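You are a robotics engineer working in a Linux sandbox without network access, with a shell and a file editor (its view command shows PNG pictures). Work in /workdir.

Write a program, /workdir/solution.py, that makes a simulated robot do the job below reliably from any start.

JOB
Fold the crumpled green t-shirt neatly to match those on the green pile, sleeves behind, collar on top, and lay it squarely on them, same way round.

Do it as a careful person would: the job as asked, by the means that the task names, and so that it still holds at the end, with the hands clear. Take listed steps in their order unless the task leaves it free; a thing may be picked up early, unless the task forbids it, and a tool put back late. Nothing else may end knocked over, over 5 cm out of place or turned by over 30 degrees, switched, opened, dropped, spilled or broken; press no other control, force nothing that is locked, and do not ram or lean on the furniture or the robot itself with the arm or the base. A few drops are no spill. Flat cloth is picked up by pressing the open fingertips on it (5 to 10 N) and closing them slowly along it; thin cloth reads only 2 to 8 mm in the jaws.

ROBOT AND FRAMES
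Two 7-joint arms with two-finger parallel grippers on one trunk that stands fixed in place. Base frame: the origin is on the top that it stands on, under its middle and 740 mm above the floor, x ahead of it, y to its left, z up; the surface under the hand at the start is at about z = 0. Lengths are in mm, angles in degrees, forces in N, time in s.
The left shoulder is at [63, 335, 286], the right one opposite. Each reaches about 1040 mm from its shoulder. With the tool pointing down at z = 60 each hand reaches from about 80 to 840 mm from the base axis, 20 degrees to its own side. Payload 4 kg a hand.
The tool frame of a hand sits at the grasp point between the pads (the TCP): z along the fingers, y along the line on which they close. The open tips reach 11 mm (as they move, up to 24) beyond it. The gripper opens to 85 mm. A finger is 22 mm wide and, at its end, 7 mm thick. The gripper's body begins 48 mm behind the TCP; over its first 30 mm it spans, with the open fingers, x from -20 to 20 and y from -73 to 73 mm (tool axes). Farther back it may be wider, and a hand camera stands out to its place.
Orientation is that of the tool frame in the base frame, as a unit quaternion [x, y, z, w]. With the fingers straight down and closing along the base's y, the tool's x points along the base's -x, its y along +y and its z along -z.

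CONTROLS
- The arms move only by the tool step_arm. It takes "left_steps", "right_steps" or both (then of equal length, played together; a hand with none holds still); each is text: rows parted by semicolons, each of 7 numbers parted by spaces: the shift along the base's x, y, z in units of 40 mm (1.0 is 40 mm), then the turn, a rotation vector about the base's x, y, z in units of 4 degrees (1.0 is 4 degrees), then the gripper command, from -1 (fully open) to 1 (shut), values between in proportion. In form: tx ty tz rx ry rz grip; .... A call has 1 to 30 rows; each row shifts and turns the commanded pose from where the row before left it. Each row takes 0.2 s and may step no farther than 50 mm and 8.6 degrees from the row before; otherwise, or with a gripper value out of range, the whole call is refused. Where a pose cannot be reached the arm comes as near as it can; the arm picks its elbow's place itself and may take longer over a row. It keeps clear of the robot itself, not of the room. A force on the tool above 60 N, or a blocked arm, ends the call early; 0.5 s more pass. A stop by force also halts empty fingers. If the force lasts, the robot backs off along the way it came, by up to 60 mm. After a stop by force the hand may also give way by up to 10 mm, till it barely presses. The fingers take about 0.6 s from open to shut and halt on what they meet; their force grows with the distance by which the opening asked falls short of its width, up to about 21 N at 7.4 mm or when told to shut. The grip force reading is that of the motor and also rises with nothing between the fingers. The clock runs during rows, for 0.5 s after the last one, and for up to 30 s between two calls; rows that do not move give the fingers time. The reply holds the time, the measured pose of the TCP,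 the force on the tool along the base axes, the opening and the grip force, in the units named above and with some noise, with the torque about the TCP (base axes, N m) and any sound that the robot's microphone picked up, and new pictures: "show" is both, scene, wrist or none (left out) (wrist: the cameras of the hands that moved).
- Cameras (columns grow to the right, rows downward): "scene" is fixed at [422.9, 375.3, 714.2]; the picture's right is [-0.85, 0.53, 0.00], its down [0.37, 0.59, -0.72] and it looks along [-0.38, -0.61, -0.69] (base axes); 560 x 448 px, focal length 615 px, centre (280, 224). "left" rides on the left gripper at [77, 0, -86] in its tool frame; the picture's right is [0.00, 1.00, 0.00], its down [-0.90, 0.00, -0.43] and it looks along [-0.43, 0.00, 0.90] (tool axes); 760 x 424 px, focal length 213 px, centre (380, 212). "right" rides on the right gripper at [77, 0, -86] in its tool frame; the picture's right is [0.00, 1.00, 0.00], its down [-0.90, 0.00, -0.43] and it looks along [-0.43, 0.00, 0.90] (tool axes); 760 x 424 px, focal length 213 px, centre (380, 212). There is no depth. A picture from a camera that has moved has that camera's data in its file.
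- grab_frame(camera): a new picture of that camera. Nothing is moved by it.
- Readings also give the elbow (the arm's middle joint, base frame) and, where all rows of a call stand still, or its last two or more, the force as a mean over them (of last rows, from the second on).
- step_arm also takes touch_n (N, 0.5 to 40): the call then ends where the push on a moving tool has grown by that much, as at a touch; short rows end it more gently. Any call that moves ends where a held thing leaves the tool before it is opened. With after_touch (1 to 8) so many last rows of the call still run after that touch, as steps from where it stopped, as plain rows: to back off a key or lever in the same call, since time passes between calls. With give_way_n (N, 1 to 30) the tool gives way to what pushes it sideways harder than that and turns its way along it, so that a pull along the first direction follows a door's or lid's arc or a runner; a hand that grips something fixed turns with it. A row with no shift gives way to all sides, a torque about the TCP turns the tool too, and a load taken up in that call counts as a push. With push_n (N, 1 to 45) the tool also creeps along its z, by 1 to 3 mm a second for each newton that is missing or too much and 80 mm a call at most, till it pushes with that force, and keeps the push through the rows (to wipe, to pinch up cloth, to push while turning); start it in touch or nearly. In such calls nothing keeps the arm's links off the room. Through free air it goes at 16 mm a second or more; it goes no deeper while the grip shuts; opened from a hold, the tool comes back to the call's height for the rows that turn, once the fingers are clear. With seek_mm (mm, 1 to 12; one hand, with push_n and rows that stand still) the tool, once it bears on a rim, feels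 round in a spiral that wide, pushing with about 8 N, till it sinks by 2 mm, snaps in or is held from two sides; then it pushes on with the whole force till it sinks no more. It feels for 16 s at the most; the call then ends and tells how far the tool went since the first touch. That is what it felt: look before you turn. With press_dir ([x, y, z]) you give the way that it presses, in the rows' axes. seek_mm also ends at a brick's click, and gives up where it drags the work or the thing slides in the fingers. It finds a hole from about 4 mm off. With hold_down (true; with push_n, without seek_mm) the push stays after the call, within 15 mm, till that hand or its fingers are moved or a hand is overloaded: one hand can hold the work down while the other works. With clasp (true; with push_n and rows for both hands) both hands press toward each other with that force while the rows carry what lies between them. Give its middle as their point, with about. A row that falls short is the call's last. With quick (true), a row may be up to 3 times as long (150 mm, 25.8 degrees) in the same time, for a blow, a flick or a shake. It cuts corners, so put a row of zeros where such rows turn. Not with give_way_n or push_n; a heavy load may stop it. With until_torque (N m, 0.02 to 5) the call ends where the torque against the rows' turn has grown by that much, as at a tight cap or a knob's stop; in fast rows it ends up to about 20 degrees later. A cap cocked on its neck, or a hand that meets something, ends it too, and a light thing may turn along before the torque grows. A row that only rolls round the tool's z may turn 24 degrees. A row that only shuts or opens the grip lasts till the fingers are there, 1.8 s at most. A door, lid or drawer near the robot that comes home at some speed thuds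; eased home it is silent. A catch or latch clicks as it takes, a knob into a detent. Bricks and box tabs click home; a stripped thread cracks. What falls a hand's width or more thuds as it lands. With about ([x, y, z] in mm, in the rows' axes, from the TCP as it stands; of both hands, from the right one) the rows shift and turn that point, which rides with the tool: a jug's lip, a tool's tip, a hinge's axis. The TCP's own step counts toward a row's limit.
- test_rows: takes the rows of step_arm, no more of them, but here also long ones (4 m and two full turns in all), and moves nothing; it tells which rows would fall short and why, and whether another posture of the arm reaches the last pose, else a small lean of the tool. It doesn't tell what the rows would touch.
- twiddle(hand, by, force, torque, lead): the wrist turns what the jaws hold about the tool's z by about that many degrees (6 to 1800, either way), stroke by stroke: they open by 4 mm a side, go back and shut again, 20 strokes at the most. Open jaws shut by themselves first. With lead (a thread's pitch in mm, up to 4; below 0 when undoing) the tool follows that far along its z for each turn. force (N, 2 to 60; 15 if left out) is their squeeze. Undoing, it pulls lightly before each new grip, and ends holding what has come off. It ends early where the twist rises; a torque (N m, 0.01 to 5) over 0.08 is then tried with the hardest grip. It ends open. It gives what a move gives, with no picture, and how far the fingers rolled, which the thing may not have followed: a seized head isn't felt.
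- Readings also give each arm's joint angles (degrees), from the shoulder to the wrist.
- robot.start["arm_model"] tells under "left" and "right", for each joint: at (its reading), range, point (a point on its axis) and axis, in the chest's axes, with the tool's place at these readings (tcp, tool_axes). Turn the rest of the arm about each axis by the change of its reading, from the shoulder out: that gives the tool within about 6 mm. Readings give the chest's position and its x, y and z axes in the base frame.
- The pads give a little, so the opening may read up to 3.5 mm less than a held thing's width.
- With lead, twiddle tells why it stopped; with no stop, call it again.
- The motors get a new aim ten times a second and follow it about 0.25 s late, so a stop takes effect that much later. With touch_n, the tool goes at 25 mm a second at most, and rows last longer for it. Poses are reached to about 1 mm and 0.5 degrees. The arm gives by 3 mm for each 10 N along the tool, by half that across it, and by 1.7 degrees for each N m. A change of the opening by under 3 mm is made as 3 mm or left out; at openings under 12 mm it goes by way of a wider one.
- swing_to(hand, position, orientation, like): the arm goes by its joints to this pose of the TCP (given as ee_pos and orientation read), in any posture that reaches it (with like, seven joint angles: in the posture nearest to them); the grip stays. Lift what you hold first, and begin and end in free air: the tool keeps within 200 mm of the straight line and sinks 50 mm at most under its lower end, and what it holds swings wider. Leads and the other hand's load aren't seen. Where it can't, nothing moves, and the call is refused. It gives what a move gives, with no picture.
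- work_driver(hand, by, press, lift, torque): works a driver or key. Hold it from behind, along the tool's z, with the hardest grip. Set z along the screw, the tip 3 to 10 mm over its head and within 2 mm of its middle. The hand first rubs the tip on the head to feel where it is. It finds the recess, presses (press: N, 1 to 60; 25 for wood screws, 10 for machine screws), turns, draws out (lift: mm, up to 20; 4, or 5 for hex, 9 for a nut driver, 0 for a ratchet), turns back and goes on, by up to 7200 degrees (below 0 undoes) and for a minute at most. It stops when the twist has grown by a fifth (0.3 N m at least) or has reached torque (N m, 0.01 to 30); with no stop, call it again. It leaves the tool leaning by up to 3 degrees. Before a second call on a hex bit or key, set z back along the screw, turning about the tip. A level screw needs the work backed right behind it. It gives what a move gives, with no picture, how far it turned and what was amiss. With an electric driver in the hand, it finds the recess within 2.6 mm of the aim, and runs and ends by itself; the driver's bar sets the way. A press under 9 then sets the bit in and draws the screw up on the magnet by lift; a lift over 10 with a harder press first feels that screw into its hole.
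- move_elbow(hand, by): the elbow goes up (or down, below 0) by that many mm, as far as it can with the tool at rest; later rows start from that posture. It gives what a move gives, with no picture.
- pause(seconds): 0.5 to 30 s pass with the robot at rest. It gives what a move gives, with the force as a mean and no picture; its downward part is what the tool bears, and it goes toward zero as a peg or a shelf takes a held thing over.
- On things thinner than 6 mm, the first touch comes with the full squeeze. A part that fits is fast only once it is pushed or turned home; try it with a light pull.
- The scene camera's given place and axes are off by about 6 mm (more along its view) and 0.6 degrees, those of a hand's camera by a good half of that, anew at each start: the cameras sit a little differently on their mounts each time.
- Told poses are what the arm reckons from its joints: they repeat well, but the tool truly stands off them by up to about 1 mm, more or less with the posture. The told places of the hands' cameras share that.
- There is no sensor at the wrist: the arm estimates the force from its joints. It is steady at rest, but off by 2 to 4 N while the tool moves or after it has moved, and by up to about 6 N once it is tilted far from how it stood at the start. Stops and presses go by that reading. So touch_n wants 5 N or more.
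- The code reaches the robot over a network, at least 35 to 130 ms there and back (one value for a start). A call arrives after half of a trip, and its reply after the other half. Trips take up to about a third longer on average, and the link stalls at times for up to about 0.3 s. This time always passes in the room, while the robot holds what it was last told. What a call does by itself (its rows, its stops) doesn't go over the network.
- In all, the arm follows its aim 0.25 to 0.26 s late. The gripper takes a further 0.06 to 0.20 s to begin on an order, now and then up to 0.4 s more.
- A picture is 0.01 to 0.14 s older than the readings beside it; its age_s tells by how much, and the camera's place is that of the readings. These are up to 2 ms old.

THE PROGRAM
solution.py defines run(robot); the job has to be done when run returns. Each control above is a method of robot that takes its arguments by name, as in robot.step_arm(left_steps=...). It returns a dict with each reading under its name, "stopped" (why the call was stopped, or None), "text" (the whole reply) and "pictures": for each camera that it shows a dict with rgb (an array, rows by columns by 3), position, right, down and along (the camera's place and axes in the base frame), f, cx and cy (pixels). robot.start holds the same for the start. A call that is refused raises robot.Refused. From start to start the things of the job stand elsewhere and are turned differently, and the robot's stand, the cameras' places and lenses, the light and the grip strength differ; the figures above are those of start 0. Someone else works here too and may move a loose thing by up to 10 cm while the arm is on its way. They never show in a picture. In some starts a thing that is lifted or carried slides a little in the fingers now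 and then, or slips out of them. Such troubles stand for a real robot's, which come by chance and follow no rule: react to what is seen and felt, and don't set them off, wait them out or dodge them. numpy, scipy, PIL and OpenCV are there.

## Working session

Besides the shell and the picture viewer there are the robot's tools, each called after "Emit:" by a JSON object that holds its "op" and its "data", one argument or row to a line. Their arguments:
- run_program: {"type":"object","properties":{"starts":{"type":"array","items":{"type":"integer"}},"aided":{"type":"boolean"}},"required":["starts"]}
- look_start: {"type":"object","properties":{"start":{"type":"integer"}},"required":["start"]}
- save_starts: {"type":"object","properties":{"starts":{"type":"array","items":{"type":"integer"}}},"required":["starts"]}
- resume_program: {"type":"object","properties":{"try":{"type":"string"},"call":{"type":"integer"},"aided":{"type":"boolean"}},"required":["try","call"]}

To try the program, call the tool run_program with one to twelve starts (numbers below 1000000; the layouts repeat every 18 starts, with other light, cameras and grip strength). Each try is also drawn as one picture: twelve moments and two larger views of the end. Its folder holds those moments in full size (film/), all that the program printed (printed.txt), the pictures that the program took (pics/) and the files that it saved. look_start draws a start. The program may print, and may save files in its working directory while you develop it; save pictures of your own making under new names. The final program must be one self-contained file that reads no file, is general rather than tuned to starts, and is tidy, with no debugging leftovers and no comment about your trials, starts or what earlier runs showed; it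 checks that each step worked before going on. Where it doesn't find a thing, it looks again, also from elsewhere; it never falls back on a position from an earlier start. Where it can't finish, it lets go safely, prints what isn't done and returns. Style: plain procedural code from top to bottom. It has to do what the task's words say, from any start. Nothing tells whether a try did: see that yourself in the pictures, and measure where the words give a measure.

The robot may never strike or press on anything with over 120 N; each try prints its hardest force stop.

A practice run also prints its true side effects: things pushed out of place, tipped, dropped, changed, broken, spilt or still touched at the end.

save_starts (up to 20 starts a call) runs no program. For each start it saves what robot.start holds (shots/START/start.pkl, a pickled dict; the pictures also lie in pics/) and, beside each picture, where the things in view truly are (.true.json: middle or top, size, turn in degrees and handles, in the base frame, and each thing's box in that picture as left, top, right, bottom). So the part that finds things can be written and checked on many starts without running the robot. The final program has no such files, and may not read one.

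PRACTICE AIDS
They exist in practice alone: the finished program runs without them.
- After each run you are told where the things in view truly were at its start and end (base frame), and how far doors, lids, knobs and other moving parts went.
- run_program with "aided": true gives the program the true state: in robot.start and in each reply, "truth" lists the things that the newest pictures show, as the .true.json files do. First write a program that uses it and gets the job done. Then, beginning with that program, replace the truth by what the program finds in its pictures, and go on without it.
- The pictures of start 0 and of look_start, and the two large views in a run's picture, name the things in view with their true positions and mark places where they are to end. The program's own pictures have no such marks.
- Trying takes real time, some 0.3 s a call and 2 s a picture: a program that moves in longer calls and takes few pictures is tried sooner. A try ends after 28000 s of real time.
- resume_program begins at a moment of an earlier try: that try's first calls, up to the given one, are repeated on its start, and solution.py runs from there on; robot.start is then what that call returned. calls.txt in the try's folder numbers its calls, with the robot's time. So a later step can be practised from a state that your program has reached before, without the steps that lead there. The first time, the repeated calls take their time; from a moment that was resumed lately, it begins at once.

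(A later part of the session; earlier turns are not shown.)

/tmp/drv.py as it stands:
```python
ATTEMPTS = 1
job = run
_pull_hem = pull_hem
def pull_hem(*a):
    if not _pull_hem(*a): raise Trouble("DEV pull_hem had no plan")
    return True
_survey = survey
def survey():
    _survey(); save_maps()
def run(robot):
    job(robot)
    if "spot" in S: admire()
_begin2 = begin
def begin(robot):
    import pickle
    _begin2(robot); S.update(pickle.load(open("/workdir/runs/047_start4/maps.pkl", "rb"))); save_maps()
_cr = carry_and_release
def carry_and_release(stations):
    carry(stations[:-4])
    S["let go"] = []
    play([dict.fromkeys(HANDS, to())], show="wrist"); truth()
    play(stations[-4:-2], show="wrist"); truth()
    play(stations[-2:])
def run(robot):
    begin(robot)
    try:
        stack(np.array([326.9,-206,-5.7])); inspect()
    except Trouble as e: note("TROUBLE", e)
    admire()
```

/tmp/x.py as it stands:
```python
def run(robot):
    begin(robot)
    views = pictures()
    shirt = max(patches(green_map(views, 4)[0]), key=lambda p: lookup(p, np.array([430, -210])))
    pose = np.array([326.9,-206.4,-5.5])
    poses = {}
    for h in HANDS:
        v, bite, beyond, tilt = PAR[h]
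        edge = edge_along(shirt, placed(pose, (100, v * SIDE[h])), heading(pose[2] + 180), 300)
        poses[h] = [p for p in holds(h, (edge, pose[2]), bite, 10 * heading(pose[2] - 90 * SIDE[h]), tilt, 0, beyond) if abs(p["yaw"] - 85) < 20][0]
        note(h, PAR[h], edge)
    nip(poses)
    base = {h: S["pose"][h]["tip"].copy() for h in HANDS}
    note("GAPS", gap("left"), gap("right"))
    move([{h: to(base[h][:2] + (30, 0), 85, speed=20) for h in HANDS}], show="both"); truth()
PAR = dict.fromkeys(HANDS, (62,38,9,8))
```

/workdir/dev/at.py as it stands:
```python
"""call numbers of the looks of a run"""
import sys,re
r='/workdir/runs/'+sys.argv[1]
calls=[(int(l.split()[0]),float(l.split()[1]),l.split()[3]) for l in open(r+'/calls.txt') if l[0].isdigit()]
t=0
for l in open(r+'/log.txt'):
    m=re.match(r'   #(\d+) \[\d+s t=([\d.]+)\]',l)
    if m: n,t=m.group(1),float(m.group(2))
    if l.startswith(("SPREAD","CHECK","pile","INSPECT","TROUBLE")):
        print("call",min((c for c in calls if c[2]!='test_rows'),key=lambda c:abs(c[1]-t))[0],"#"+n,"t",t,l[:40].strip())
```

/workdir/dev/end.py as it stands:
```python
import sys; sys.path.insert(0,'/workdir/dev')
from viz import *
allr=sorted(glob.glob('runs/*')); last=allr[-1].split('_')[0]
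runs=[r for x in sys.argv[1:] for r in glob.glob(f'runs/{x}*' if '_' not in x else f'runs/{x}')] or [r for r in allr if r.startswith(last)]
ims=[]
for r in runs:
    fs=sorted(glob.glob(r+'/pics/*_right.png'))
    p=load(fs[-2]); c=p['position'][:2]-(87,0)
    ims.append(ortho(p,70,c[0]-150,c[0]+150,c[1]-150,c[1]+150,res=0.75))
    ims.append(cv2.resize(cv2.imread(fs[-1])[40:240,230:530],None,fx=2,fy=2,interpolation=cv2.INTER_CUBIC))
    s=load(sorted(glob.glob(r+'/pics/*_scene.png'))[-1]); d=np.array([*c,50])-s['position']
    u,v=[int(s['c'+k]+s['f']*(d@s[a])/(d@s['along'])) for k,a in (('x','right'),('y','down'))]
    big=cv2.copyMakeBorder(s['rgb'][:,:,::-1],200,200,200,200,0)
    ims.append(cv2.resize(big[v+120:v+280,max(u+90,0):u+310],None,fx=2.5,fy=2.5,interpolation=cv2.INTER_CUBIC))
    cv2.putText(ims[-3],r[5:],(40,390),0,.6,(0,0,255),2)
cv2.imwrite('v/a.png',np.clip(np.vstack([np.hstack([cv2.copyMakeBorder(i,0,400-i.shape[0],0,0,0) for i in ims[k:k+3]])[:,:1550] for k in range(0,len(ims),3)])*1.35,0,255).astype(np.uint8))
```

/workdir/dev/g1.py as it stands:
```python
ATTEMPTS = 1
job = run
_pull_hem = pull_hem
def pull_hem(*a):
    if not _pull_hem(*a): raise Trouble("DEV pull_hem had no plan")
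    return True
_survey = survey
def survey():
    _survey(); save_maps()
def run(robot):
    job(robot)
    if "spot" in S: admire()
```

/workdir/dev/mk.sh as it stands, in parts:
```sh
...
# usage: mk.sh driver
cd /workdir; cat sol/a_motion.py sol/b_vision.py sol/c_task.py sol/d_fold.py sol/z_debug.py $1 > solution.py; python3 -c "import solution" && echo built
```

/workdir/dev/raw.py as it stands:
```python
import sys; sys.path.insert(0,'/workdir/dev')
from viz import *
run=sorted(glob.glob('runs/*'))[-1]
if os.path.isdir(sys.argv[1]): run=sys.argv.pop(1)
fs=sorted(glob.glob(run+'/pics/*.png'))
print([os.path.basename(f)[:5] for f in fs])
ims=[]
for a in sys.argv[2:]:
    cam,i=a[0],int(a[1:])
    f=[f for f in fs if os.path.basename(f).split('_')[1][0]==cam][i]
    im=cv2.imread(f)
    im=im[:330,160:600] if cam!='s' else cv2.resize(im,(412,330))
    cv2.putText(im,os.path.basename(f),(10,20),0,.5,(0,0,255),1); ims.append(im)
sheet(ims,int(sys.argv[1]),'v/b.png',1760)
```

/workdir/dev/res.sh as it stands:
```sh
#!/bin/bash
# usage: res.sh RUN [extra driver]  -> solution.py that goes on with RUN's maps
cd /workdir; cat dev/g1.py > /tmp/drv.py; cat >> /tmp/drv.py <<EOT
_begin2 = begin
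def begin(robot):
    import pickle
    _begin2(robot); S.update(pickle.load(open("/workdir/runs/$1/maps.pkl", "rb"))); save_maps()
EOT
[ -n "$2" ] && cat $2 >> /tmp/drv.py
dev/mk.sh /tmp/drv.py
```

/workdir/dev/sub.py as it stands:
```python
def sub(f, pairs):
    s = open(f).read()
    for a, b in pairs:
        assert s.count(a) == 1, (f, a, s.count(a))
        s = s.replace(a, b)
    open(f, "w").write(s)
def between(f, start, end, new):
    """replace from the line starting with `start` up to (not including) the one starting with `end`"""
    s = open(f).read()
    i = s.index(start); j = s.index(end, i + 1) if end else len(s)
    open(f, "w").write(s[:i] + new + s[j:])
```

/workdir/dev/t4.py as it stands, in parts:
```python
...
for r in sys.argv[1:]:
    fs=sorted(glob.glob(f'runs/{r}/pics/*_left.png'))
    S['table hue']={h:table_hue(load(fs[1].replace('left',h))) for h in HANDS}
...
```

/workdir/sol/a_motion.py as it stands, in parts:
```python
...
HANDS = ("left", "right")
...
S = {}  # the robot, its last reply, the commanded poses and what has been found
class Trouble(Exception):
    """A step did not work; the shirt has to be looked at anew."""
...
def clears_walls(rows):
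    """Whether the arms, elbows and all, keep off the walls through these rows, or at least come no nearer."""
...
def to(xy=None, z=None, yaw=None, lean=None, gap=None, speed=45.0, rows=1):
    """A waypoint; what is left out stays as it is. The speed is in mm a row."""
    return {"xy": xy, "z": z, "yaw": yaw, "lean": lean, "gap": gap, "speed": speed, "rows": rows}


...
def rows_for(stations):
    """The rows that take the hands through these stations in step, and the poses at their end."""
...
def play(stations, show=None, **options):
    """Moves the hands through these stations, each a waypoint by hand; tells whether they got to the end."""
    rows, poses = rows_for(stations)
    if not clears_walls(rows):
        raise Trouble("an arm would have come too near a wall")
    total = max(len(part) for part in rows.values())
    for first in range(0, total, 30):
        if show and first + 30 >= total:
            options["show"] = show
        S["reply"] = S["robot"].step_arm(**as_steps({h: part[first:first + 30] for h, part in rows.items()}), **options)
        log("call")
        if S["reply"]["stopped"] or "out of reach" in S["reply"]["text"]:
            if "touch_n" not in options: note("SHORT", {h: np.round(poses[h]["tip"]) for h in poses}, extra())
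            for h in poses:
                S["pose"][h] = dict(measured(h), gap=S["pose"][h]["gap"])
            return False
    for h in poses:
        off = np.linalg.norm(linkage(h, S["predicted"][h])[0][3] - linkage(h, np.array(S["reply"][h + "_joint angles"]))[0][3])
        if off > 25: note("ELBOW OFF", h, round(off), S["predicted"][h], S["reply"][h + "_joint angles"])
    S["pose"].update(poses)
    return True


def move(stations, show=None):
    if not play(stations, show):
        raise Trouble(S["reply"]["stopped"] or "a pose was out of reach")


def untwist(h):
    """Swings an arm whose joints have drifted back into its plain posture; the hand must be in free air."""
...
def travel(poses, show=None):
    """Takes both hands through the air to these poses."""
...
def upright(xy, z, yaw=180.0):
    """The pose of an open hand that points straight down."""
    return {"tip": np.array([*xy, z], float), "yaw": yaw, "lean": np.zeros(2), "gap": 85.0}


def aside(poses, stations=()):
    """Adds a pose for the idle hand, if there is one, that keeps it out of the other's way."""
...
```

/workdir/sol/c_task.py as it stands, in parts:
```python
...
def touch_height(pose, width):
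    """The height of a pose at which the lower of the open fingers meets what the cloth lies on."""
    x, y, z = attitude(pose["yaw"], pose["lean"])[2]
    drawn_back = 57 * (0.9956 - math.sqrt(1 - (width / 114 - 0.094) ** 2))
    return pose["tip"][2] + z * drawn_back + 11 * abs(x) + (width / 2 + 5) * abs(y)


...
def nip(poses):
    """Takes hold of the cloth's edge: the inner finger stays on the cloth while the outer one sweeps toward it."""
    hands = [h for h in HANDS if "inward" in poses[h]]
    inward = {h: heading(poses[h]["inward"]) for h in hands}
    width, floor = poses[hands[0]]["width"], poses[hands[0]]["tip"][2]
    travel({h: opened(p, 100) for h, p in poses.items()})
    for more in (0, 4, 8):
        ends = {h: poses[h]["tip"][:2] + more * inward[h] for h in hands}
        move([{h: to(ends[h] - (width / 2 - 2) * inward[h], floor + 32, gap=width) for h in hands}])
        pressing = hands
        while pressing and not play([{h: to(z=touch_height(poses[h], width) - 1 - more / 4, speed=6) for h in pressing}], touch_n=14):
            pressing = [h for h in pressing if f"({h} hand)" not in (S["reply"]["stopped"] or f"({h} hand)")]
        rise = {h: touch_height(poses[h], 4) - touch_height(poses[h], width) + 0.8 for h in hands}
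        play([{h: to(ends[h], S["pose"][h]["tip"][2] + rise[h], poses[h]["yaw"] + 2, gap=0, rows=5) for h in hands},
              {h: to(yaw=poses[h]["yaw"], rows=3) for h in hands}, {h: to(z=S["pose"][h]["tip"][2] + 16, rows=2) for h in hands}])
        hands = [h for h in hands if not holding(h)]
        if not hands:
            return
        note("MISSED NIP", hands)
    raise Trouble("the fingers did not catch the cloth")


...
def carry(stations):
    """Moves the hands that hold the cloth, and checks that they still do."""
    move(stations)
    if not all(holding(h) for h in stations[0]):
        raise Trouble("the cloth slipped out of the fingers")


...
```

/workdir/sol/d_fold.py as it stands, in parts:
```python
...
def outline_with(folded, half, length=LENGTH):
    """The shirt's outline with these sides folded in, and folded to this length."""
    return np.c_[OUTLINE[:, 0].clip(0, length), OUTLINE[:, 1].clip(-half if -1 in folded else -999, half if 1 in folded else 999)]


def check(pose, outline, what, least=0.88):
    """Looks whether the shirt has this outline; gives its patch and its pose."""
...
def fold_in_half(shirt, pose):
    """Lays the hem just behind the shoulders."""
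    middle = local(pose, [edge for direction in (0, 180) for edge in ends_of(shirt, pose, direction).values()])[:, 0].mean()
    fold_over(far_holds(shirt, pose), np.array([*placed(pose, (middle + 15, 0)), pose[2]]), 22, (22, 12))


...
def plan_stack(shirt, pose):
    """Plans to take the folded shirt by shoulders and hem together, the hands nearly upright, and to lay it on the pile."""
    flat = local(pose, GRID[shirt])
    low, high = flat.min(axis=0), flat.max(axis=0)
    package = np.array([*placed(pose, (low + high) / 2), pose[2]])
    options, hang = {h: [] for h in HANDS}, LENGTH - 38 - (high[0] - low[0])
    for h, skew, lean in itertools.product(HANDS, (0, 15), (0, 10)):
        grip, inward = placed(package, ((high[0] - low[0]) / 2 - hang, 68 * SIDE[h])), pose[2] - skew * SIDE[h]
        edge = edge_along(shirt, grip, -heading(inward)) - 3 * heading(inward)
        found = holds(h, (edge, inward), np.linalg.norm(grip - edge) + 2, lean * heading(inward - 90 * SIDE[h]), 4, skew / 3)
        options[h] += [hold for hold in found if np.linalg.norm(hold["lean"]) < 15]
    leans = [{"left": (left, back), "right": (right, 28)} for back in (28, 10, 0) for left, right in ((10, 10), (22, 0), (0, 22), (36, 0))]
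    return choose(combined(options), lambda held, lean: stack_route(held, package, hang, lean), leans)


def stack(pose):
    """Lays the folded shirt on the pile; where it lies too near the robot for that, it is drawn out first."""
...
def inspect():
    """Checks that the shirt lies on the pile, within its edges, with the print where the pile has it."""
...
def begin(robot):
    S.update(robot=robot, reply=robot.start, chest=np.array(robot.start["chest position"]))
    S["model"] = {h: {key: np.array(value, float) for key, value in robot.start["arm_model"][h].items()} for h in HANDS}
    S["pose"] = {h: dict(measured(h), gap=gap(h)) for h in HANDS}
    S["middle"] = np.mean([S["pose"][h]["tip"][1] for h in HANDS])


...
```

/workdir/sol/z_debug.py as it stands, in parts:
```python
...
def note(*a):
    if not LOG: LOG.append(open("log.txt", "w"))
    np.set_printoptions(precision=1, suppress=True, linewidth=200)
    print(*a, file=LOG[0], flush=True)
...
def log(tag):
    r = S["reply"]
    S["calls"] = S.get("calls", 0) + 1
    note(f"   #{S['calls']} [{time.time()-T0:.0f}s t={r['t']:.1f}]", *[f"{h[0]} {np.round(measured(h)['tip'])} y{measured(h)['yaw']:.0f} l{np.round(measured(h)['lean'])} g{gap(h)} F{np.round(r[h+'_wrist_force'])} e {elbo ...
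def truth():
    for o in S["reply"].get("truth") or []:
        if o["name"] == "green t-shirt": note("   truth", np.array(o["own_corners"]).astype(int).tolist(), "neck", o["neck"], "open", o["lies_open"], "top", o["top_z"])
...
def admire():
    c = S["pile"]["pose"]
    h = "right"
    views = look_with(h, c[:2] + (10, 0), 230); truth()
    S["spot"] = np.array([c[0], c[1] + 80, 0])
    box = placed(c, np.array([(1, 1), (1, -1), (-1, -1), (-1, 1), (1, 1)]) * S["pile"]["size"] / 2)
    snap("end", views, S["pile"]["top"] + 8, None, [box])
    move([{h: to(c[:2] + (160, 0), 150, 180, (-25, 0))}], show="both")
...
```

```bash
cd /workdir; python3 - <<'E'
import sys; sys.path.insert(0,'dev')
from sub import *
sub('sol/d_fold.py',[('LENGTH - 38 - (','LENGTH - 41 - (')])
sub('sol/c_task.py',[('''    width, floor = poses[hands[0]]["width"], poses[hands[0]]["tip"][2]
''','''    width = {h: poses[h]["width"] for h in hands}
'''),
('''to(ends[h] - (width / 2 - 2) * inward[h], floor + 32, gap=width)''','''to(ends[h] - (width[h] / 2 - 2) * inward[h], poses[h]["tip"][2] + 32, gap=width[h])'''),
('''touch_height(poses[h], width) - 1 -''','''touch_height(poses[h], width[h]) - 1 -'''),
('''touch_height(poses[h], width) + 0.8''','''touch_height(poses[h], width[h]) + 0.8''')])
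E
cat > dev/x_half.py <<'E'
_cr = carry_and_release
def carry_and_release(stations):
    if not S.get("watch"): return _cr(stations)
    carry(stations[:-4])
    S["let go"] = []
    play([dict.fromkeys(HANDS, to())], show="wrist"); truth()
    play(stations[-4:-2], show="wrist"); truth()
    play(stations[-2:])
def run(robot):
    begin(robot)
    try:
        half = S["pile"]["size"][1] / 2
        if STRIP:
            shirt, pose = check(S["spot"].copy(), outline_with((1, -1), half), "strip")
            fold_in_half(shirt, pose)
        else:
            pose = np.array(POSE)
        S["watch"] = True
        stack(pose); inspect()
    except Trouble as e: note("TROUBLE", e)
    admire()
STRIP = True
E
dev/res.sh 054_start12 dev/x_half.py
```

```text
built
```

Emit:
{"op": "resume_program", "data": {
  "try": "054_start12",
  "call": 162,
  "aided": true
}}

```text
start 12: the program ran to its end; ended at 487 s after 11 calls; force stops 0; side effects: none; picture: runs/055_start12/film.png
truly, at the start (base frame, mm): green t-shirt middle [209.0, 19.0, 22.0], its own corners (two of the hem, then the upper outer ends) [[149.0, -22.0, 17.0], [155.0, 10.0, 2.0], [210.0, -10.0, 1.0], [165.0, 127.0, 1.0]], the middle of its top edge [245.0, 31.0, 4.0], 24% lying open; folded purple t-shirt middle [554.0, -146.0, 30.0], turned -89.0 degrees; peg basket middle [575.0, 410.0, 25.0], turned -90.0 degrees; folded purple t-shirt middle [560.0, -152.0, 10.0], turned -91.0 degrees; folded green t-shirt middle [284.0, -282.0, 51.0], turned -90.0 degrees; folded green t-shirt middle [279.0, -281.0, 30.0], turned -89.0 degrees; folded green t-shirt middle [285.0, -287.0, 10.0], turned -91.0 degrees; guest tray middle [305.0, 630.0, 13.0], turned -90.0 degrees
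truly, at the end (base frame, mm): green t-shirt middle [334.0, 122.0, 12.0], its own corners (two of the hem, then the upper outer ends) [[268.0, 137.0, 7.0], [261.0, 97.0, 9.0], [304.0, 160.0, 16.0], [296.0, 83.0, 8.0]], the middle of its top edge [232.0, 123.0, 2.0], 29% lying open; folded green t-shirt middle [284.0, -282.0, 51.0], turned -90.0 degrees; folded purple t-shirt middle [554.0, -146.0, 30.0], turned -89.0 degrees; folded green t-shirt middle [279.0, -281.0, 30.0], turned -89.0 degrees; folded purple t-shirt middle [560.0, -152.0, 10.0], turned -91.0 degrees; folded green t-shirt middle [285.0, -287.0, 10.0], turned -91.0 degrees; peg basket middle [575.0, 410.0, 25.0], turned -90.0 degrees; guest tray middle [305.0, 632.0, 13.0], turned -90.0 degrees
```

```bash
cd /workdir; r=$(ls runs | tail -1); sed 's/  */ /g; s/ e [^|]*|/ |/g' runs/$r/log.txt | cut -c1-200 | tail -24; python3 dev/end.py; python3 dev/raw.py 4 l-4 r-6 l-3 r-5; python3 -c "
import cv2,numpy as np
a=cv2.imread('v/a.png');b=cv2.imread('v/b.png');b=cv2.resize(b,(a.shape[1],b.shape[0]*a.shape[1]//b.shape[1]));cv2.imwrite('v/a.png',np.vstack([a,b]))"
```

```text
 #1 [969s t=462.7] l [407. 274. 400.] y180 l[ 0. -0.] g85.1 F[ 1. 0. -2.] | r [407. -25. 400.] y180 l[0. 0.] g85.1 F[-2. -2. 1.] |
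 truth [[589, 146, 15], [585, 91, 19], [302, 161, 26], [293, 86, 12]] neck [229.0, 125.0, 2.0] open 0.52 top 29.0
CHECK strip [216.1 127.6 -1.3] 0.93 0.932 50:-86/88 110:-85/85 180:-85/83 250:-86/82 310:-82/82 370:-81/73 u 3/388
 chosen 34 -25 27 [(269, array([-2.7, -9.9])), (89, array([-2.3, 10.1]))]
 #2 [972s t=467.4] l [590. 182. 101.] y269 l[ -3. -10.] g30.7 F[ 0. 1. -4.] | r [597. 57. 100.] y89 l[-2. 10.] g30.7 F[-2. -0. -0.] |
 #3 [973s t=468.4] l [590. 182. 33.] y269 l[ -3. -10.] g30.7 F[ 0. 2. -1.] | r [597. 56. 31.] y89 l[-2. 10.] g30.7 F[-1. -1. -1.] |
 #4 [977s t=470.2] l [590. 182. 3.] y269 l[ -3. -10.] g30.7 F[2. 0. 1.] | r [597. 57. 3.] y89 l[-2. 10.] g31.4 F[-1. -0. 4.] |
 #5 [988s t=472.9] l [576. 182. 18.] y269 l[ -3. -10.] g2.6 F[ 2. 1. -2.] | r [584. 57. 17.] y89 l[-3. 10.] g2.6 F[-1. 0. -1.] |
 #6 [1015s t=477.9] l [283. 189. 23.] y269 l[4. 1.] g2.6 F[ 4. 0. -2.] | r [273. 64. 22.] y89 l[22. 9.] g2.6 F[0. 0. 0.] |
 #7 [1026s t=480.3] l [255. 190. 108.] y269 l[ 6. -2.] g30.0 F[ 2. -0. -3.] | r [245. 66. 108.] y88 l[9. 4.] g30.4 F[-1. -2. -0.] |
 #8 [1029s t=483.7] l [340. 334. 300.] y180 l[0. 0.] g85.1 F[ 1. -2. -2.] | r [ 296. -236. 290.] y180 l[-4. -2.] g85.1 F[-0. -1. -0.] |
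 WALL right 36 -10 2 3
TROUBLE an arm would have come too near a wall
 #9 [1030s t=484.9] l [340. 334. 300.] y180 l[0. 0.] g85.1 F[ 1. -2. -2.] | r [ 296. -281. 230.] y180 l[-3. -1.] g85.1 F[-0. 1. 0.] |
 truth [[268, 137, 7], [261, 97, 9], [304, 160, 16], [296, 83, 8]] neck [232.0, 123.0, 2.0] open 0.29 top 36.0
 #10 [1033s t=487.4] l [340. 335. 300.] y180 l[0. 0.] g85.1 F[ 0. -2. -2.] | r [ 447. -281. 150.] y180 l[-25. -0.] g85.1 F[-2. 0. -0.] |
['204_l', '204_r', '213_l', '213_r', '214_l', '214_r', '215_r', '215_s']Traceback (most recent call last):
  File "/workdir/dev/raw.py", line 10, in <module>
    f=[f for f in fs if os.path.basename(f).split('_')[1][0]==cam][i]
      ~~~~~~~~~~~~~~~~~~~~~~~~~~~~~~~~~~~~~~~~~~~~~~~~~~~~~~~~~~~~^^^
IndexError: list index out of range
```

View /workdir/v/a.png

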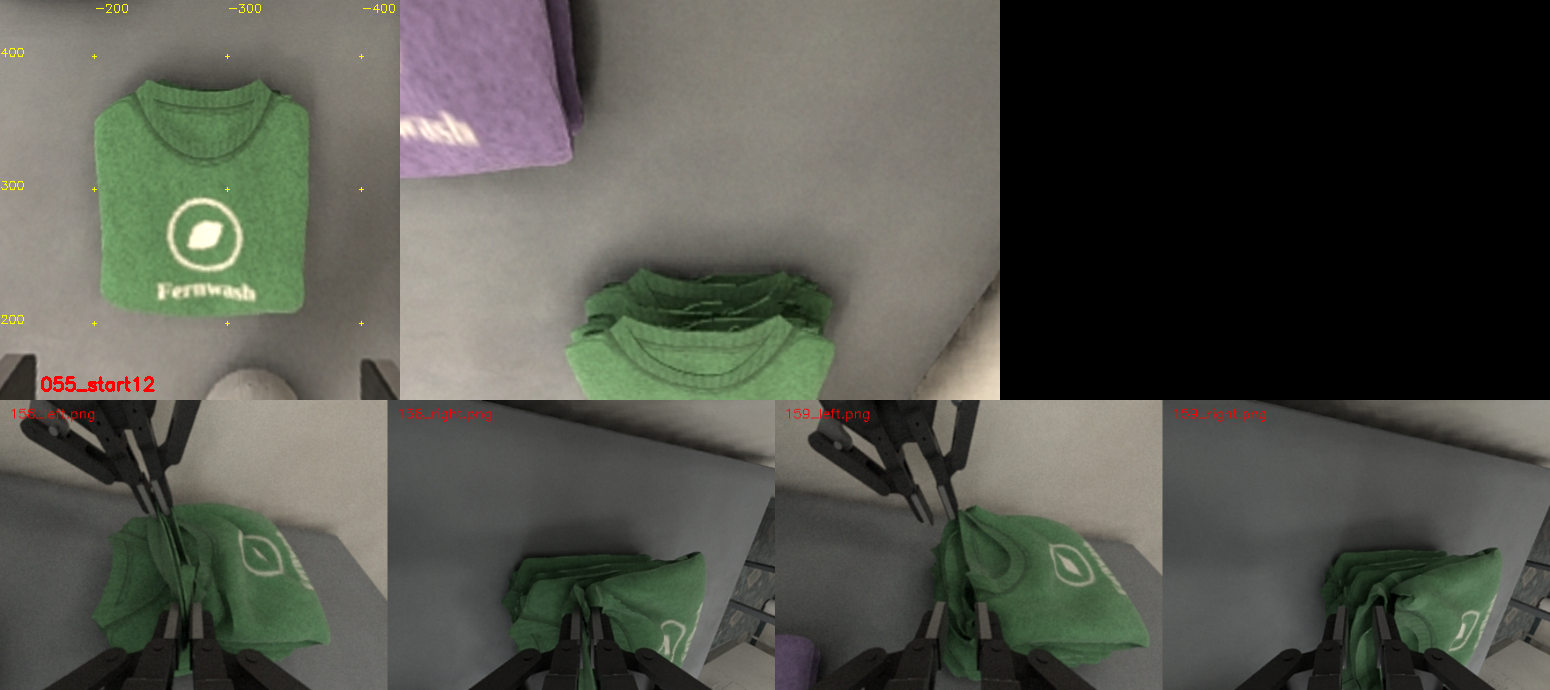

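```bash
cd /workdir; sed 's/  */ /g' runs/055_start12/log.txt | grep "#8" | cut -c1-220; python3 - <<'E'
import sys; sys.path.insert(0,'dev')
from sub import *
sub('sol/a_motion.py',[('''    rows, poses = rows_for(stations)
    if not clears_walls(rows):
        raise Trouble("an arm would have come too near a wall")
''','''    rows, poses = rows_for(stations)
    if not clears_walls(rows):
        for h in rows:
            if S["pose"][h]["tip"][2] > 150 and S["pose"][h]["gap"] > 0:
                untwist(h)
        rows, poses = rows_for(stations)
        if not clears_walls(rows):
            raise Trouble("an arm would have come too near a wall")
''')])
E
cat > dev/show.sh <<'E'
#!/bin/bash
cd /workdir; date; r=$(ls runs | tail -1); sed 's/  */ /g; s/ e [^|]*|/ |/g' runs/$r/log.txt | cut -c1-200 | tail -${1:-20}; python3 dev/end.py; python3 - <<'P'
import cv2,glob,numpy as np,os
r=sorted(glob.glob('runs/*'))[-1]
L=sorted(glob.glob(r+'/pics/*_left.png'))
fs=[f.replace('left',c) for f in L[-4:-2] for c in ('left','right')]
a=cv2.imread('v/a.png');b=np.hstack([cv2.imread(f)[:330,190:570] for f in fs]);b=cv2.resize(b,(a.shape[1],b.shape[0]*a.shape[1]//b.shape[1]));cv2.imwrite('v/a.png',np.vstack([a,np.clip(b*1.3,0,255).astype(np.uint8)]))
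P
E
chmod +x dev/show.sh; dev/res.sh 054_start12 dev/x_half.py
```

```text
 #8 [1029s t=483.7] l [340. 334. 300.] y180 l[0. 0.] g85.1 F[ 1. -2. -2.] e 48 j 57 -8 51 108 7 77 -8 | r [ 296. -236. 290.] y180 l[-4. -2.] g85.1 F[-0. -1. -0.] e 51 j 86 -8 58 110 6 80 -31 |
built
```

Emit:
{"op": "resume_program", "data": {
  "try": "054_start12",
  "call": 162,
  "aided": true
}}

```text
start 12: the program ran to its end; ended at 544 s after 33 calls; force stops 0; side effects: none; picture: runs/056_start12/film.png
truly, at the start (base frame, mm): green t-shirt middle [209.0, 19.0, 22.0], its own corners (two of the hem, then the upper outer ends) [[149.0, -22.0, 17.0], [155.0, 10.0, 2.0], [210.0, -10.0, 1.0], [165.0, 127.0, 1.0]], the middle of its top edge [245.0, 31.0, 4.0], 24% lying open; folded purple t-shirt middle [554.0, -146.0, 30.0], turned -89.0 degrees; peg basket middle [575.0, 410.0, 25.0], turned -90.0 degrees; folded purple t-shirt middle [560.0, -152.0, 10.0], turned -91.0 degrees; folded green t-shirt middle [284.0, -282.0, 51.0], turned -90.0 degrees; folded green t-shirt middle [279.0, -281.0, 30.0], turned -89.0 degrees; folded green t-shirt middle [285.0, -287.0, 10.0], turned -91.0 degrees; guest tray middle [305.0, 630.0, 13.0], turned -90.0 degrees
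truly, at the end (base frame, mm): green t-shirt middle [293.0, -287.0, 75.0], its own corners (two of the hem, then the upper outer ends) [[381.0, -266.0, 73.0], [378.0, -313.0, 73.0], [320.0, -246.0, 73.0], [322.0, -323.0, 75.0]], the middle of its top edge [369.0, -283.0, 74.0], 25% lying open; folded green t-shirt middle [284.0, -282.0, 51.0], turned -90.0 degrees; folded purple t-shirt middle [554.0, -146.0, 30.0], turned -89.0 degrees; folded green t-shirt middle [279.0, -281.0, 30.0], turned -89.0 degrees; folded purple t-shirt middle [560.0, -152.0, 10.0], turned -91.0 degrees; folded green t-shirt middle [285.0, -287.0, 10.0], turned -91.0 degrees; peg basket middle [575.0, 410.0, 25.0], turned -90.0 degrees; guest tray middle [305.0, 632.0, 13.0], turned -90.0 degrees
```

```bash
cd /workdir; dev/show.sh 26
```

```text
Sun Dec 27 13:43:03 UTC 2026
felt 59.74641327352525 56
 #15 [65s t=498.8] l [407. 273. 400.] y180 l[ 0. -0.] g85.1 F[ 1. 0. -1.] | r [407. -26. 401.] y180 l[0. 0.] g85.1 F[-0. -0. -0.] |
 truth [[267, 136, 7], [261, 93, 11], [304, 161, 16], [295, 83, 9]] neck [232.0, 124.0, 2.0] open 0.28 top 37.0
 #16 [67s t=502.3] l [406. 273. 400.] y180 l[ 0. -0.] g85.1 F[ 1. 2. -4.] | r [407. -26. 400.] y180 l[0. 0.] g85.1 F[-1. -0. -0.] |
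 #17 [68s t=504.2] l [406. 273. 400.] y180 l[-0. -0.] g85.1 F[ 1. 2. -4.] | r [407. -26. 400.] y180 l[ 0. -0.] g85.1 F[-1. 0. -0.] |
CHECK the folded shirt [220.8 124.9 -0.3] 0.96 0.945 50:-87/87 110:-88/86 180:-86/82 u 3/202
 chosen 32 -3 14 [(255, array([4.4, 0.9])), (90, array([ 4., -0.]))]
 #18 [74s t=510.1] l [254. 200. 100.] y255 l[4. 1.] g52.1 F[ 2. -1. -0.] | r [254. 57. 100.] y90 l[ 4. -0.] g50.5 F[-2. -1. -0.] |
 #19 [75s t=511.1] l [254. 200. 32.] y255 l[0. 4.] g52.1 F[ 1. 1. -0.] | r [254. 57. 32.] y90 l[ 4. -0.] g50.5 F[-1. -0. 1.] |
 #20 [81s t=513.0] l [257. 198. 2.] y255 l[-1. 4.] g53.5 F[4. 0. 9.] | r [254. 58. 1.] y90 l[ 5. -0.] g51.2 F[-0. -0. 8.] |
 #21 [96s t=515.6] l [278. 193. 14.] y255 l[3. 2.] g4.0 F[-0. -1. -4.] | r [277. 57. 14.] y90 l[ 4. -0.] g7.9 F[-1. 0. -1.] |
 #22 [127s t=522.2] l [ 212. -213. 255.] y255 l[-13. -22.] g4.0 F[ 0. -1. -4.] | r [ 212. -349. 250.] y90 l[-19. 0.] g7.6 F[-1. 0. -0.] |
 #23 [150s t=526.4] l [ 338. -213. 81.] y255 l[-28. -22.] g4.0 F[-0. -2. -2.] | r [ 338. -349. 78.] y90 l[-28. -0.] g7.6 F[-1. 0. 5.] |
 #24 [156s t=527.2] l [ 338. -213. 81.] y255 l[-28. -22.] g4.0 F[-0. -2. -2.] | r [ 339. -349. 78.] y90 l[-28. -0.] g7.6 F[-2. 0. 5.] |
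 truth [[331, -264, 105], [336, -311, 89], [319, -247, 70], [321, -323, 72]] neck [330.0, -286.0, 105.0] open 0.21 top 113.0
 #25 [165s t=529.0] l [ 393. -213. 91.] y255 l[-28. -22.] g36.0 F[ 0. -1. -1.] | r [ 394. -349. 88.] y90 l[-28. -0.] g36.0 F[-2. -0. 0.] |
 truth [[381, -266, 73], [378, -313, 73], [320, -246, 73], [322, -323, 75]] neck [369.0, -283.0, 74.0] open 0.25 top 106.0
 #26 [168s t=530.5] l [ 392. -213. 167.] y255 l[-11. -9.] g36.0 F[ 0. -2. -2.] | r [ 394. -349. 162.] y90 l[-11. 0.] g36.0 F[-1. -1. -0.] |
 #27 [171s t=534.9] l [441. 332. 301.] y180 l[0. 0.] g85.1 F[-1. -1. -2.] | r [ 297. -237. 290.] y180 l[-4. -2.] g85.1 F[ 0. -0. -1.] |
 #28 [173s t=536.6] l [441. 332. 301.] y180 l[0. 0.] g85.1 F[-1. -1. -2.] | r [ 297. -325. 290.] y180 l[-8. -0.] g85.1 F[-0. -0. -1.] |
 #29 [175s t=540.0] l [441. 332. 301.] y180 l[0. 0.] g85.1 F[-1. -1. -2.] | r [ 297. -325. 290.] y180 l[-8. -0.] g85.1 F[ 0. -0. -0.] |
print height 87 0.9373239471579684
INSPECT 87 56 414 544 overhang 9 shift [-5.9 7.1]
 #30 [177s t=542.7] l [441. 333. 301.] y180 l[0. 0.] g85.1 F[-0. -1. -2.] | r [ 296. -281. 230.] y180 l[-3. -1.] g85.1 F[-1. -2. -1.] |
 truth [[381, -266, 73], [378, -313, 73], [320, -246, 73], [322, -323, 75]] neck [369.0, -283.0, 74.0] open 0.25 top 105.0
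 #31 [179s t=544.1] l [441. 333. 301.] y180 l[0. 0.] g85.1 F[-1. -1. -2.] | r [ 446. -282. 150.] y180 l[-25. -0.] g85.1 F[-1. -0. -2.] |
```

View /workdir/v/a.png

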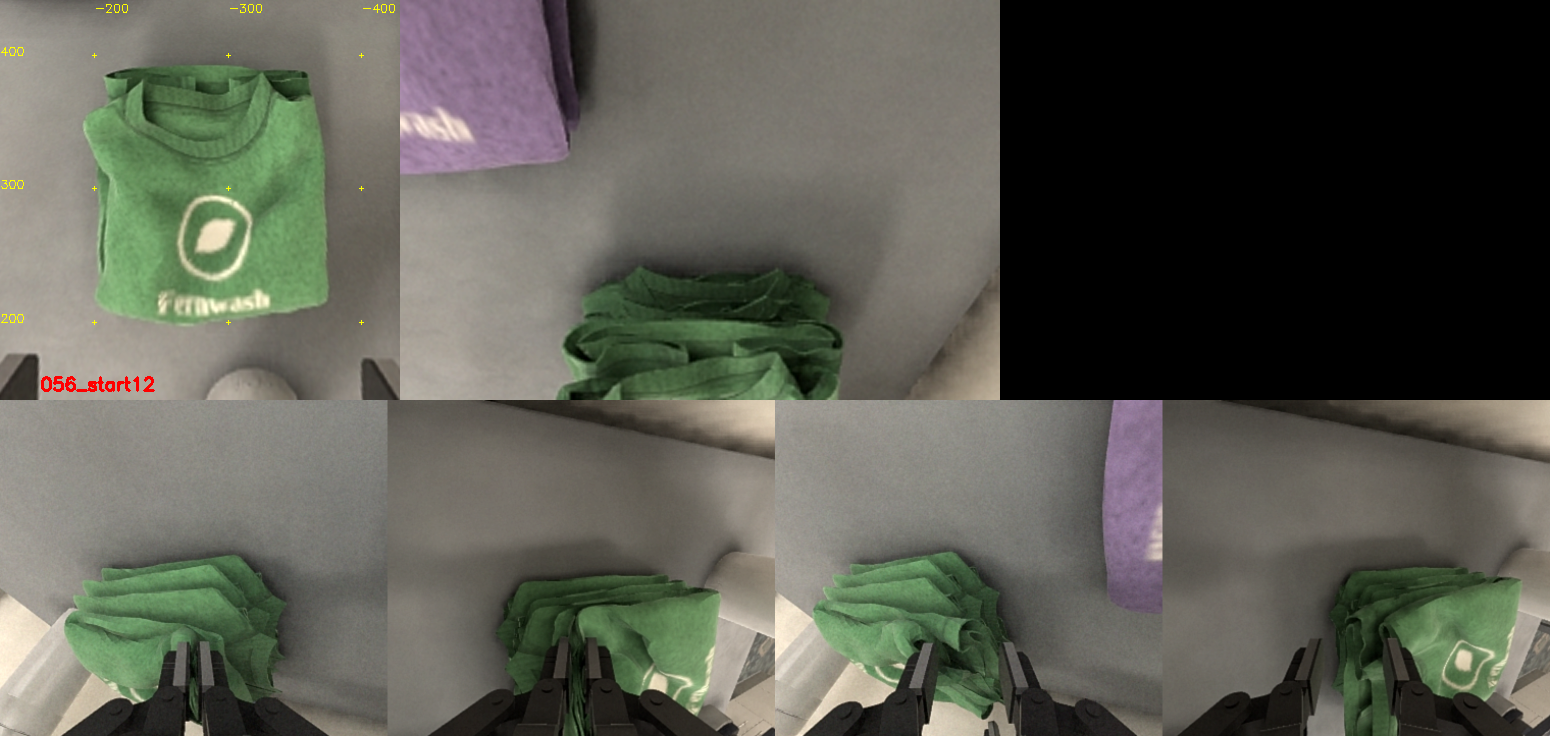

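```bash
cd /workdir; python3 dev/at.py 056_start12 | tail -2; tail -9 runs/056_start12/calls.txt; cat > dev/x_smooth.py <<'E'
def run(robot):
    begin(robot)
    h = "right"
    x, press, run_ = PAR
    travel(aside({h: upright((x, -285), 130)}))
    z0 = 60 + touch_height(upright((0, 0), 0), 85)
    move([{h: to(z=z0 + press, speed=15)}])
    move([{h: to((x + run_, -285), speed=6)}])
    move([{h: to((x + run_ + 5, -285), 130)}])
    admire()
E
cat > dev/xs.sh <<'E'
#!/bin/bash
cd /workdir; (cat dev/x_smooth.py; echo "PAR = ($1)") > /tmp/x.py; dev/res.sh 056_start12 /tmp/x.py
E
chmod +x dev/xs.sh; dev/xs.sh 340,8,28
```

```text
call 180 #17 t 504.2 CHECK the folded shirt [220.8 124.9  -0.
call 193 #29 t 540.0 INSPECT 87 56 414 544 overhang 9 shift [
187 526.4 s step_arm
188 527.2 s step_arm
189 529.0 s step_arm
190 530.5 s step_arm
191 534.9 s step_arm
192 536.6 s step_arm
193 540.0 s swing_to
194 542.7 s step_arm
195 544.1 s step_arm
built
```

Emit:
{"op": "resume_program", "data": {
  "try": "056_start12",
  "call": 193,
  "aided": true
}}

```text
start 12: the program ran to its end; ended at 550 s after 6 calls; force stops 0; side effects: none; picture: runs/057_start12/film.png
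truly, at the start (base frame, mm): green t-shirt middle [209.0, 19.0, 22.0], its own corners (two of the hem, then the upper outer ends) [[149.0, -22.0, 17.0], [155.0, 10.0, 2.0], [210.0, -10.0, 1.0], [165.0, 127.0, 1.0]], the middle of its top edge [245.0, 31.0, 4.0], 24% lying open; folded purple t-shirt middle [554.0, -146.0, 30.0], turned -89.0 degrees; peg basket middle [575.0, 410.0, 25.0], turned -90.0 degrees; folded purple t-shirt middle [560.0, -152.0, 10.0], turned -91.0 degrees; folded green t-shirt middle [284.0, -282.0, 51.0], turned -90.0 degrees; folded green t-shirt middle [279.0, -281.0, 30.0], turned -89.0 degrees; folded green t-shirt middle [285.0, -287.0, 10.0], turned -91.0 degrees; guest tray middle [305.0, 630.0, 13.0], turned -90.0 degrees
truly, at the end (base frame, mm): green t-shirt middle [308.0, -286.0, 74.0], its own corners (two of the hem, then the upper outer ends) [[394.0, -266.0, 72.0], [391.0, -312.0, 71.0], [332.0, -245.0, 71.0], [335.0, -323.0, 74.0]], the middle of its top edge [388.0, -283.0, 71.0], 25% lying open; folded green t-shirt middle [296.0, -281.0, 51.0], turned -90.0 degrees; folded green t-shirt middle [291.0, -281.0, 30.0], turned -89.0 degrees; folded purple t-shirt middle [554.0, -146.0, 30.0], turned -89.0 degrees; folded green t-shirt middle [297.0, -287.0, 10.0], turned -92.0 degrees; folded purple t-shirt middle [560.0, -152.0, 10.0], turned -91.0 degrees; peg basket middle [575.0, 410.0, 25.0], turned -90.0 degrees; guest tray middle [305.0, 632.0, 13.0], turned -90.0 degrees
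```

```bash
cd /workdir; dev/xs.sh 340,15,28
```

```text
built
```

Emit:
{"op": "resume_program", "data": {
  "try": "056_start12",
  "call": 193,
  "aided": true
}}

```text
start 12: the program ran to its end; ended at 550 s after 6 calls; force stops 0; side effects: none; picture: runs/058_start12/film.png
truly, at the start (base frame, mm): green t-shirt middle [209.0, 19.0, 22.0], its own corners (two of the hem, then the upper outer ends) [[149.0, -22.0, 17.0], [155.0, 10.0, 2.0], [210.0, -10.0, 1.0], [165.0, 127.0, 1.0]], the middle of its top edge [245.0, 31.0, 4.0], 24% lying open; folded purple t-shirt middle [554.0, -146.0, 30.0], turned -89.0 degrees; peg basket middle [575.0, 410.0, 25.0], turned -90.0 degrees; folded purple t-shirt middle [560.0, -152.0, 10.0], turned -91.0 degrees; folded green t-shirt middle [284.0, -282.0, 51.0], turned -90.0 degrees; folded green t-shirt middle [279.0, -281.0, 30.0], turned -89.0 degrees; folded green t-shirt middle [285.0, -287.0, 10.0], turned -91.0 degrees; guest tray middle [305.0, 630.0, 13.0], turned -90.0 degrees
truly, at the end (base frame, mm): green t-shirt middle [298.0, -286.0, 74.0], its own corners (two of the hem, then the upper outer ends) [[383.0, -266.0, 71.0], [379.0, -312.0, 72.0], [321.0, -245.0, 71.0], [325.0, -323.0, 74.0]], the middle of its top edge [374.0, -283.0, 70.0], 25% lying open; folded green t-shirt middle [284.0, -282.0, 51.0], turned -90.0 degrees; folded purple t-shirt middle [554.0, -146.0, 30.0], turned -89.0 degrees; folded green t-shirt middle [279.0, -281.0, 30.0], turned -89.0 degrees; folded purple t-shirt middle [560.0, -152.0, 10.0], turned -91.0 degrees; folded green t-shirt middle [285.0, -287.0, 10.0], turned -91.0 degrees; peg basket middle [575.0, 410.0, 25.0],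 turned -90.0 degrees; guest tray middle [305.0, 632.0, 13.0], turned -90.0 degrees
```

```bash
cd /workdir; for r in $(ls runs | tail -2); do sed 's/  */ /g; s/ e [^|]*|/ |/g; s/ l [^|]*|//' runs/$r/log.txt | cut -c1-200; done; python3 dev/end.py $(ls runs | tail -2)
```

```text
 #1 [164s t=542.6] r [ 339. -285. 130.] y180 l[-0. -0.] g85.1 F[-0. -2. -1.] |
 #2 [168s t=544.4] r [ 340. -285. 56.] y180 l[-0. -0.] g85.1 F[-1. -1. 5.] |
 #3 [175s t=546.0] r [ 367. -285. 55.] y180 l[-0. -0.] g85.1 F[-2. 1. 4.] |
 #4 [179s t=546.9] r [ 373. -285. 130.] y180 l[ 0. -0.] g85.1 F[-0. -1. -2.] |
 #5 [180s t=548.1] r [ 296. -281. 230.] y180 l[-3. -1.] g85.1 F[-1. -1. 0.] |
 truth [[394, -266, 72], [391, -312, 71], [332, -245, 71], [335, -323, 74]] neck [388.0, -283.0, 71.0] open 0.25 top 97.0
 #6 [182s t=549.8] r [ 446. -282. 149.] y180 l[-25. -0.] g85.1 F[-0. 0. -0.] |
 #1 [6s t=542.6] r [ 340. -285. 130.] y180 l[ 0. -0.] g85.1 F[-0. -2. -1.] |
 #2 [11s t=544.2] r [ 340. -285. 61.] y180 l[-0. -0.] g85.1 F[-0. -1. -1.] |
 #3 [18s t=545.8] r [ 368. -285. 62.] y180 l[-0. -0.] g85.1 F[-1. 1. -0.] |
 #4 [24s t=546.7] r [ 373. -285. 130.] y180 l[ 0. -0.] g85.1 F[-0. -1. -1.] |
 #5 [27s t=548.1] r [ 295. -281. 230.] y180 l[-3. -1.] g85.1 F[-1. -0. -1.] |
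 truth [[383, -266, 71], [379, -312, 72], [321, -245, 71], [325, -323, 74]] neck [374.0, -283.0, 70.0] open 0.25 top 98.0
 #6 [30s t=550.3] r [ 446. -281. 151.] y180 l[-25. -0.] g85.1 F[-1. -0. -0.] |
```

View /workdir/v/a.png

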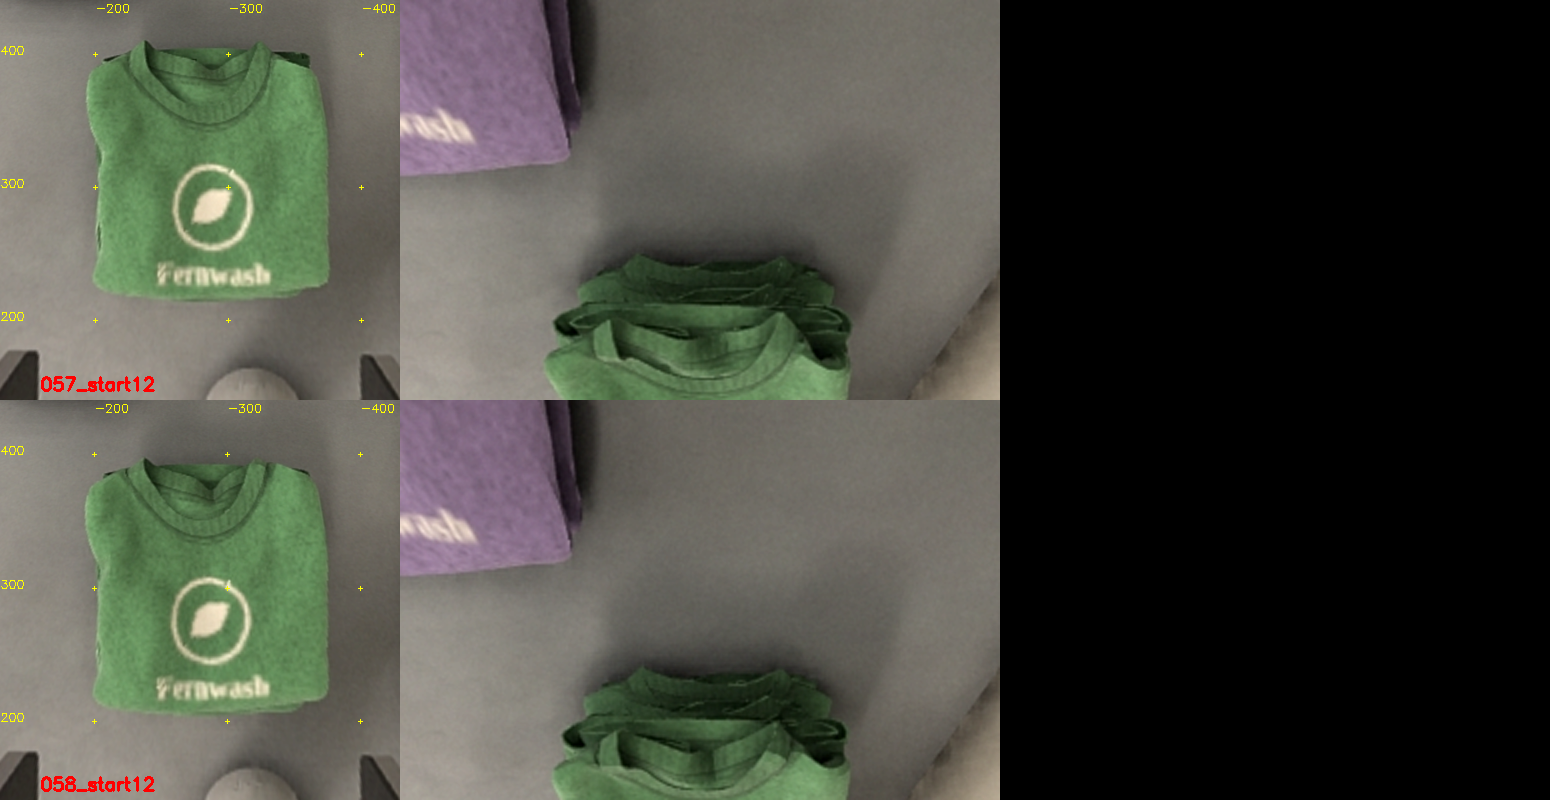

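```bash
cd /workdir; cat runs/058_start12/pics/$(ls runs/058_start12/pics | grep true | tail -3 | head -1) | head -c 1500; ls runs/058_start12/pics | tail -4; cat >> dev/x_smooth.py <<'E'
    note(S["reply"].get("truth"))
E
dev/xs.sh 325,13,50
```

```text
245_right.json
245_right.png
245_scene.json
245_scene.png
builtcat: runs/058_start12/pics/: Is a directory
```

Emit:
{"op": "resume_program", "data": {
  "try": "056_start12",
  "call": 193,
  "aided": true
}}

```text
start 12: the program ran to its end; ended at 551 s after 6 calls; force stops 0; side effects: none; picture: runs/059_start12/film.png
truly, at the start (base frame, mm): green t-shirt middle [209.0, 19.0, 22.0], its own corners (two of the hem, then the upper outer ends) [[149.0, -22.0, 17.0], [155.0, 10.0, 2.0], [210.0, -10.0, 1.0], [165.0, 127.0, 1.0]], the middle of its top edge [245.0, 31.0, 4.0], 24% lying open; folded purple t-shirt middle [554.0, -146.0, 30.0], turned -89.0 degrees; peg basket middle [575.0, 410.0, 25.0], turned -90.0 degrees; folded purple t-shirt middle [560.0, -152.0, 10.0], turned -91.0 degrees; folded green t-shirt middle [284.0, -282.0, 51.0], turned -90.0 degrees; folded green t-shirt middle [279.0, -281.0, 30.0], turned -89.0 degrees; folded green t-shirt middle [285.0, -287.0, 10.0], turned -91.0 degrees; guest tray middle [305.0, 630.0, 13.0], turned -90.0 degrees
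truly, at the end (base frame, mm): green t-shirt middle [303.0, -286.0, 74.0], its own corners (two of the hem, then the upper outer ends) [[385.0, -270.0, 69.0], [382.0, -312.0, 72.0], [324.0, -244.0, 70.0], [330.0, -323.0, 75.0]], the middle of its top edge [378.0, -285.0, 68.0], 26% lying open; folded green t-shirt middle [284.0, -282.0, 51.0], turned -90.0 degrees; folded purple t-shirt middle [554.0, -146.0, 30.0], turned -89.0 degrees; folded green t-shirt middle [279.0, -281.0, 30.0], turned -89.0 degrees; folded purple t-shirt middle [560.0, -152.0, 10.0], turned -91.0 degrees; folded green t-shirt middle [285.0, -287.0, 10.0], turned -91.0 degrees; peg basket middle [575.0, 410.0, 25.0], turned -90.0 degrees; guest tray middle [305.0, 632.0, 13.0], turned -90.0 degrees
```

```bash
cd /workdir; for r in $(ls runs | tail -1); do sed 's/  */ /g; s/ e [^|]*|/ |/g; s/ l [^|]*|//' runs/$r/log.txt | cut -c1-1200; done; python3 dev/end.py $(ls runs | tail -1)
```

```text
 #1 [5s t=542.6] r [ 324. -285. 130.] y180 l[-0. -0.] g85.1 F[-0. -2. -1.] |
 #2 [9s t=544.2] r [ 324. -285. 59.] y180 l[-0. -0.] g85.1 F[ 0. -1. -0.] |
 #3 [22s t=546.5] r [ 375. -285. 60.] y180 l[-0. -0.] g85.1 F[-1. 1. -0.] |
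 #4 [26s t=547.7] r [ 380. -285. 130.] y180 l[-0. -0.] g85.1 F[-2. -1. -2.] |
 #5 [29s t=549.1] r [ 296. -281. 230.] y180 l[-3. -1.] g85.1 F[-1. -0. 0.] |
 truth [[385, -270, 69], [382, -312, 72], [324, -244, 70], [330, -323, 75]] neck [378.0, -285.0, 68.0] open 0.26 top 96.0
 #6 [31s t=551.3] r [ 446. -282. 151.] y180 l[-25. -0.] g85.1 F[-2. -1. -0.] |
[{'name': 'green t-shirt', 'centre': [303.0, -286.0, 74.0], 'corners': [[387.0, -207.0, 71.0], [223.0, -199.0, 69.0], [222.0, -368.0, 76.0], [387.0, -362.0, 56.0]], 'top_z': 96.0, 'own_corners': [[385.0, -270.0, 69.0], [382.0, -312.0, 72.0], [324.0, -244.0, 70.0], [330.0, -323.0, 75.0]], 'lies_open': 0.26, 'neck': [378.0, -285.0, 68.0]}, {'name': 'folded green t-shirt', 'centre': [284.0, -282.0, 51.0], 'size': [180.0, 199.0, 20.0], 'yaw': -90.0, 'tilt': 0, 'foot_top_z': [41.0, 61.0]}, {'name': 'folded purple t-shirt', 'centre': [554.0, -146.0, 30.0], 'size': [180.0, 199.0, 20.0], 'yaw': -89.0, 'tilt': 0, 'foot_top_z': [18.0, 43.0]}, {'name': 'folded green t-shirt', 'centre': [279.0, -281.0, 30.0], 'size': [180.0, 199.0, 20.0], 'yaw': -89.0, 'tilt': 0, 'foot_top_z': [18.0, 43.0]}, {'name': 'folded purple t-shirt', 'centre': [560.0, -152.0, 10.0], 'size': [180.0, 199.0, 20.0], 'yaw': -91.0, 'tilt': 0, 'foot_top_z': [-2.0, 22.0]}, {'name': 'folded green t-shirt', 'centre': [285.0, -287.0, 10.0], 'size': [180.0, 199.0, 20.0], 'yaw': -91.0, 'tilt': 0, 'foot_top_z': [-2.0, 22.0]}, {'name': 'peg basket', 'centre': [575.0, 410.0, 25.0], 'size': [160.0, 170.0, 50.0], 'yaw': -90.0, 'tilt': 0
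```

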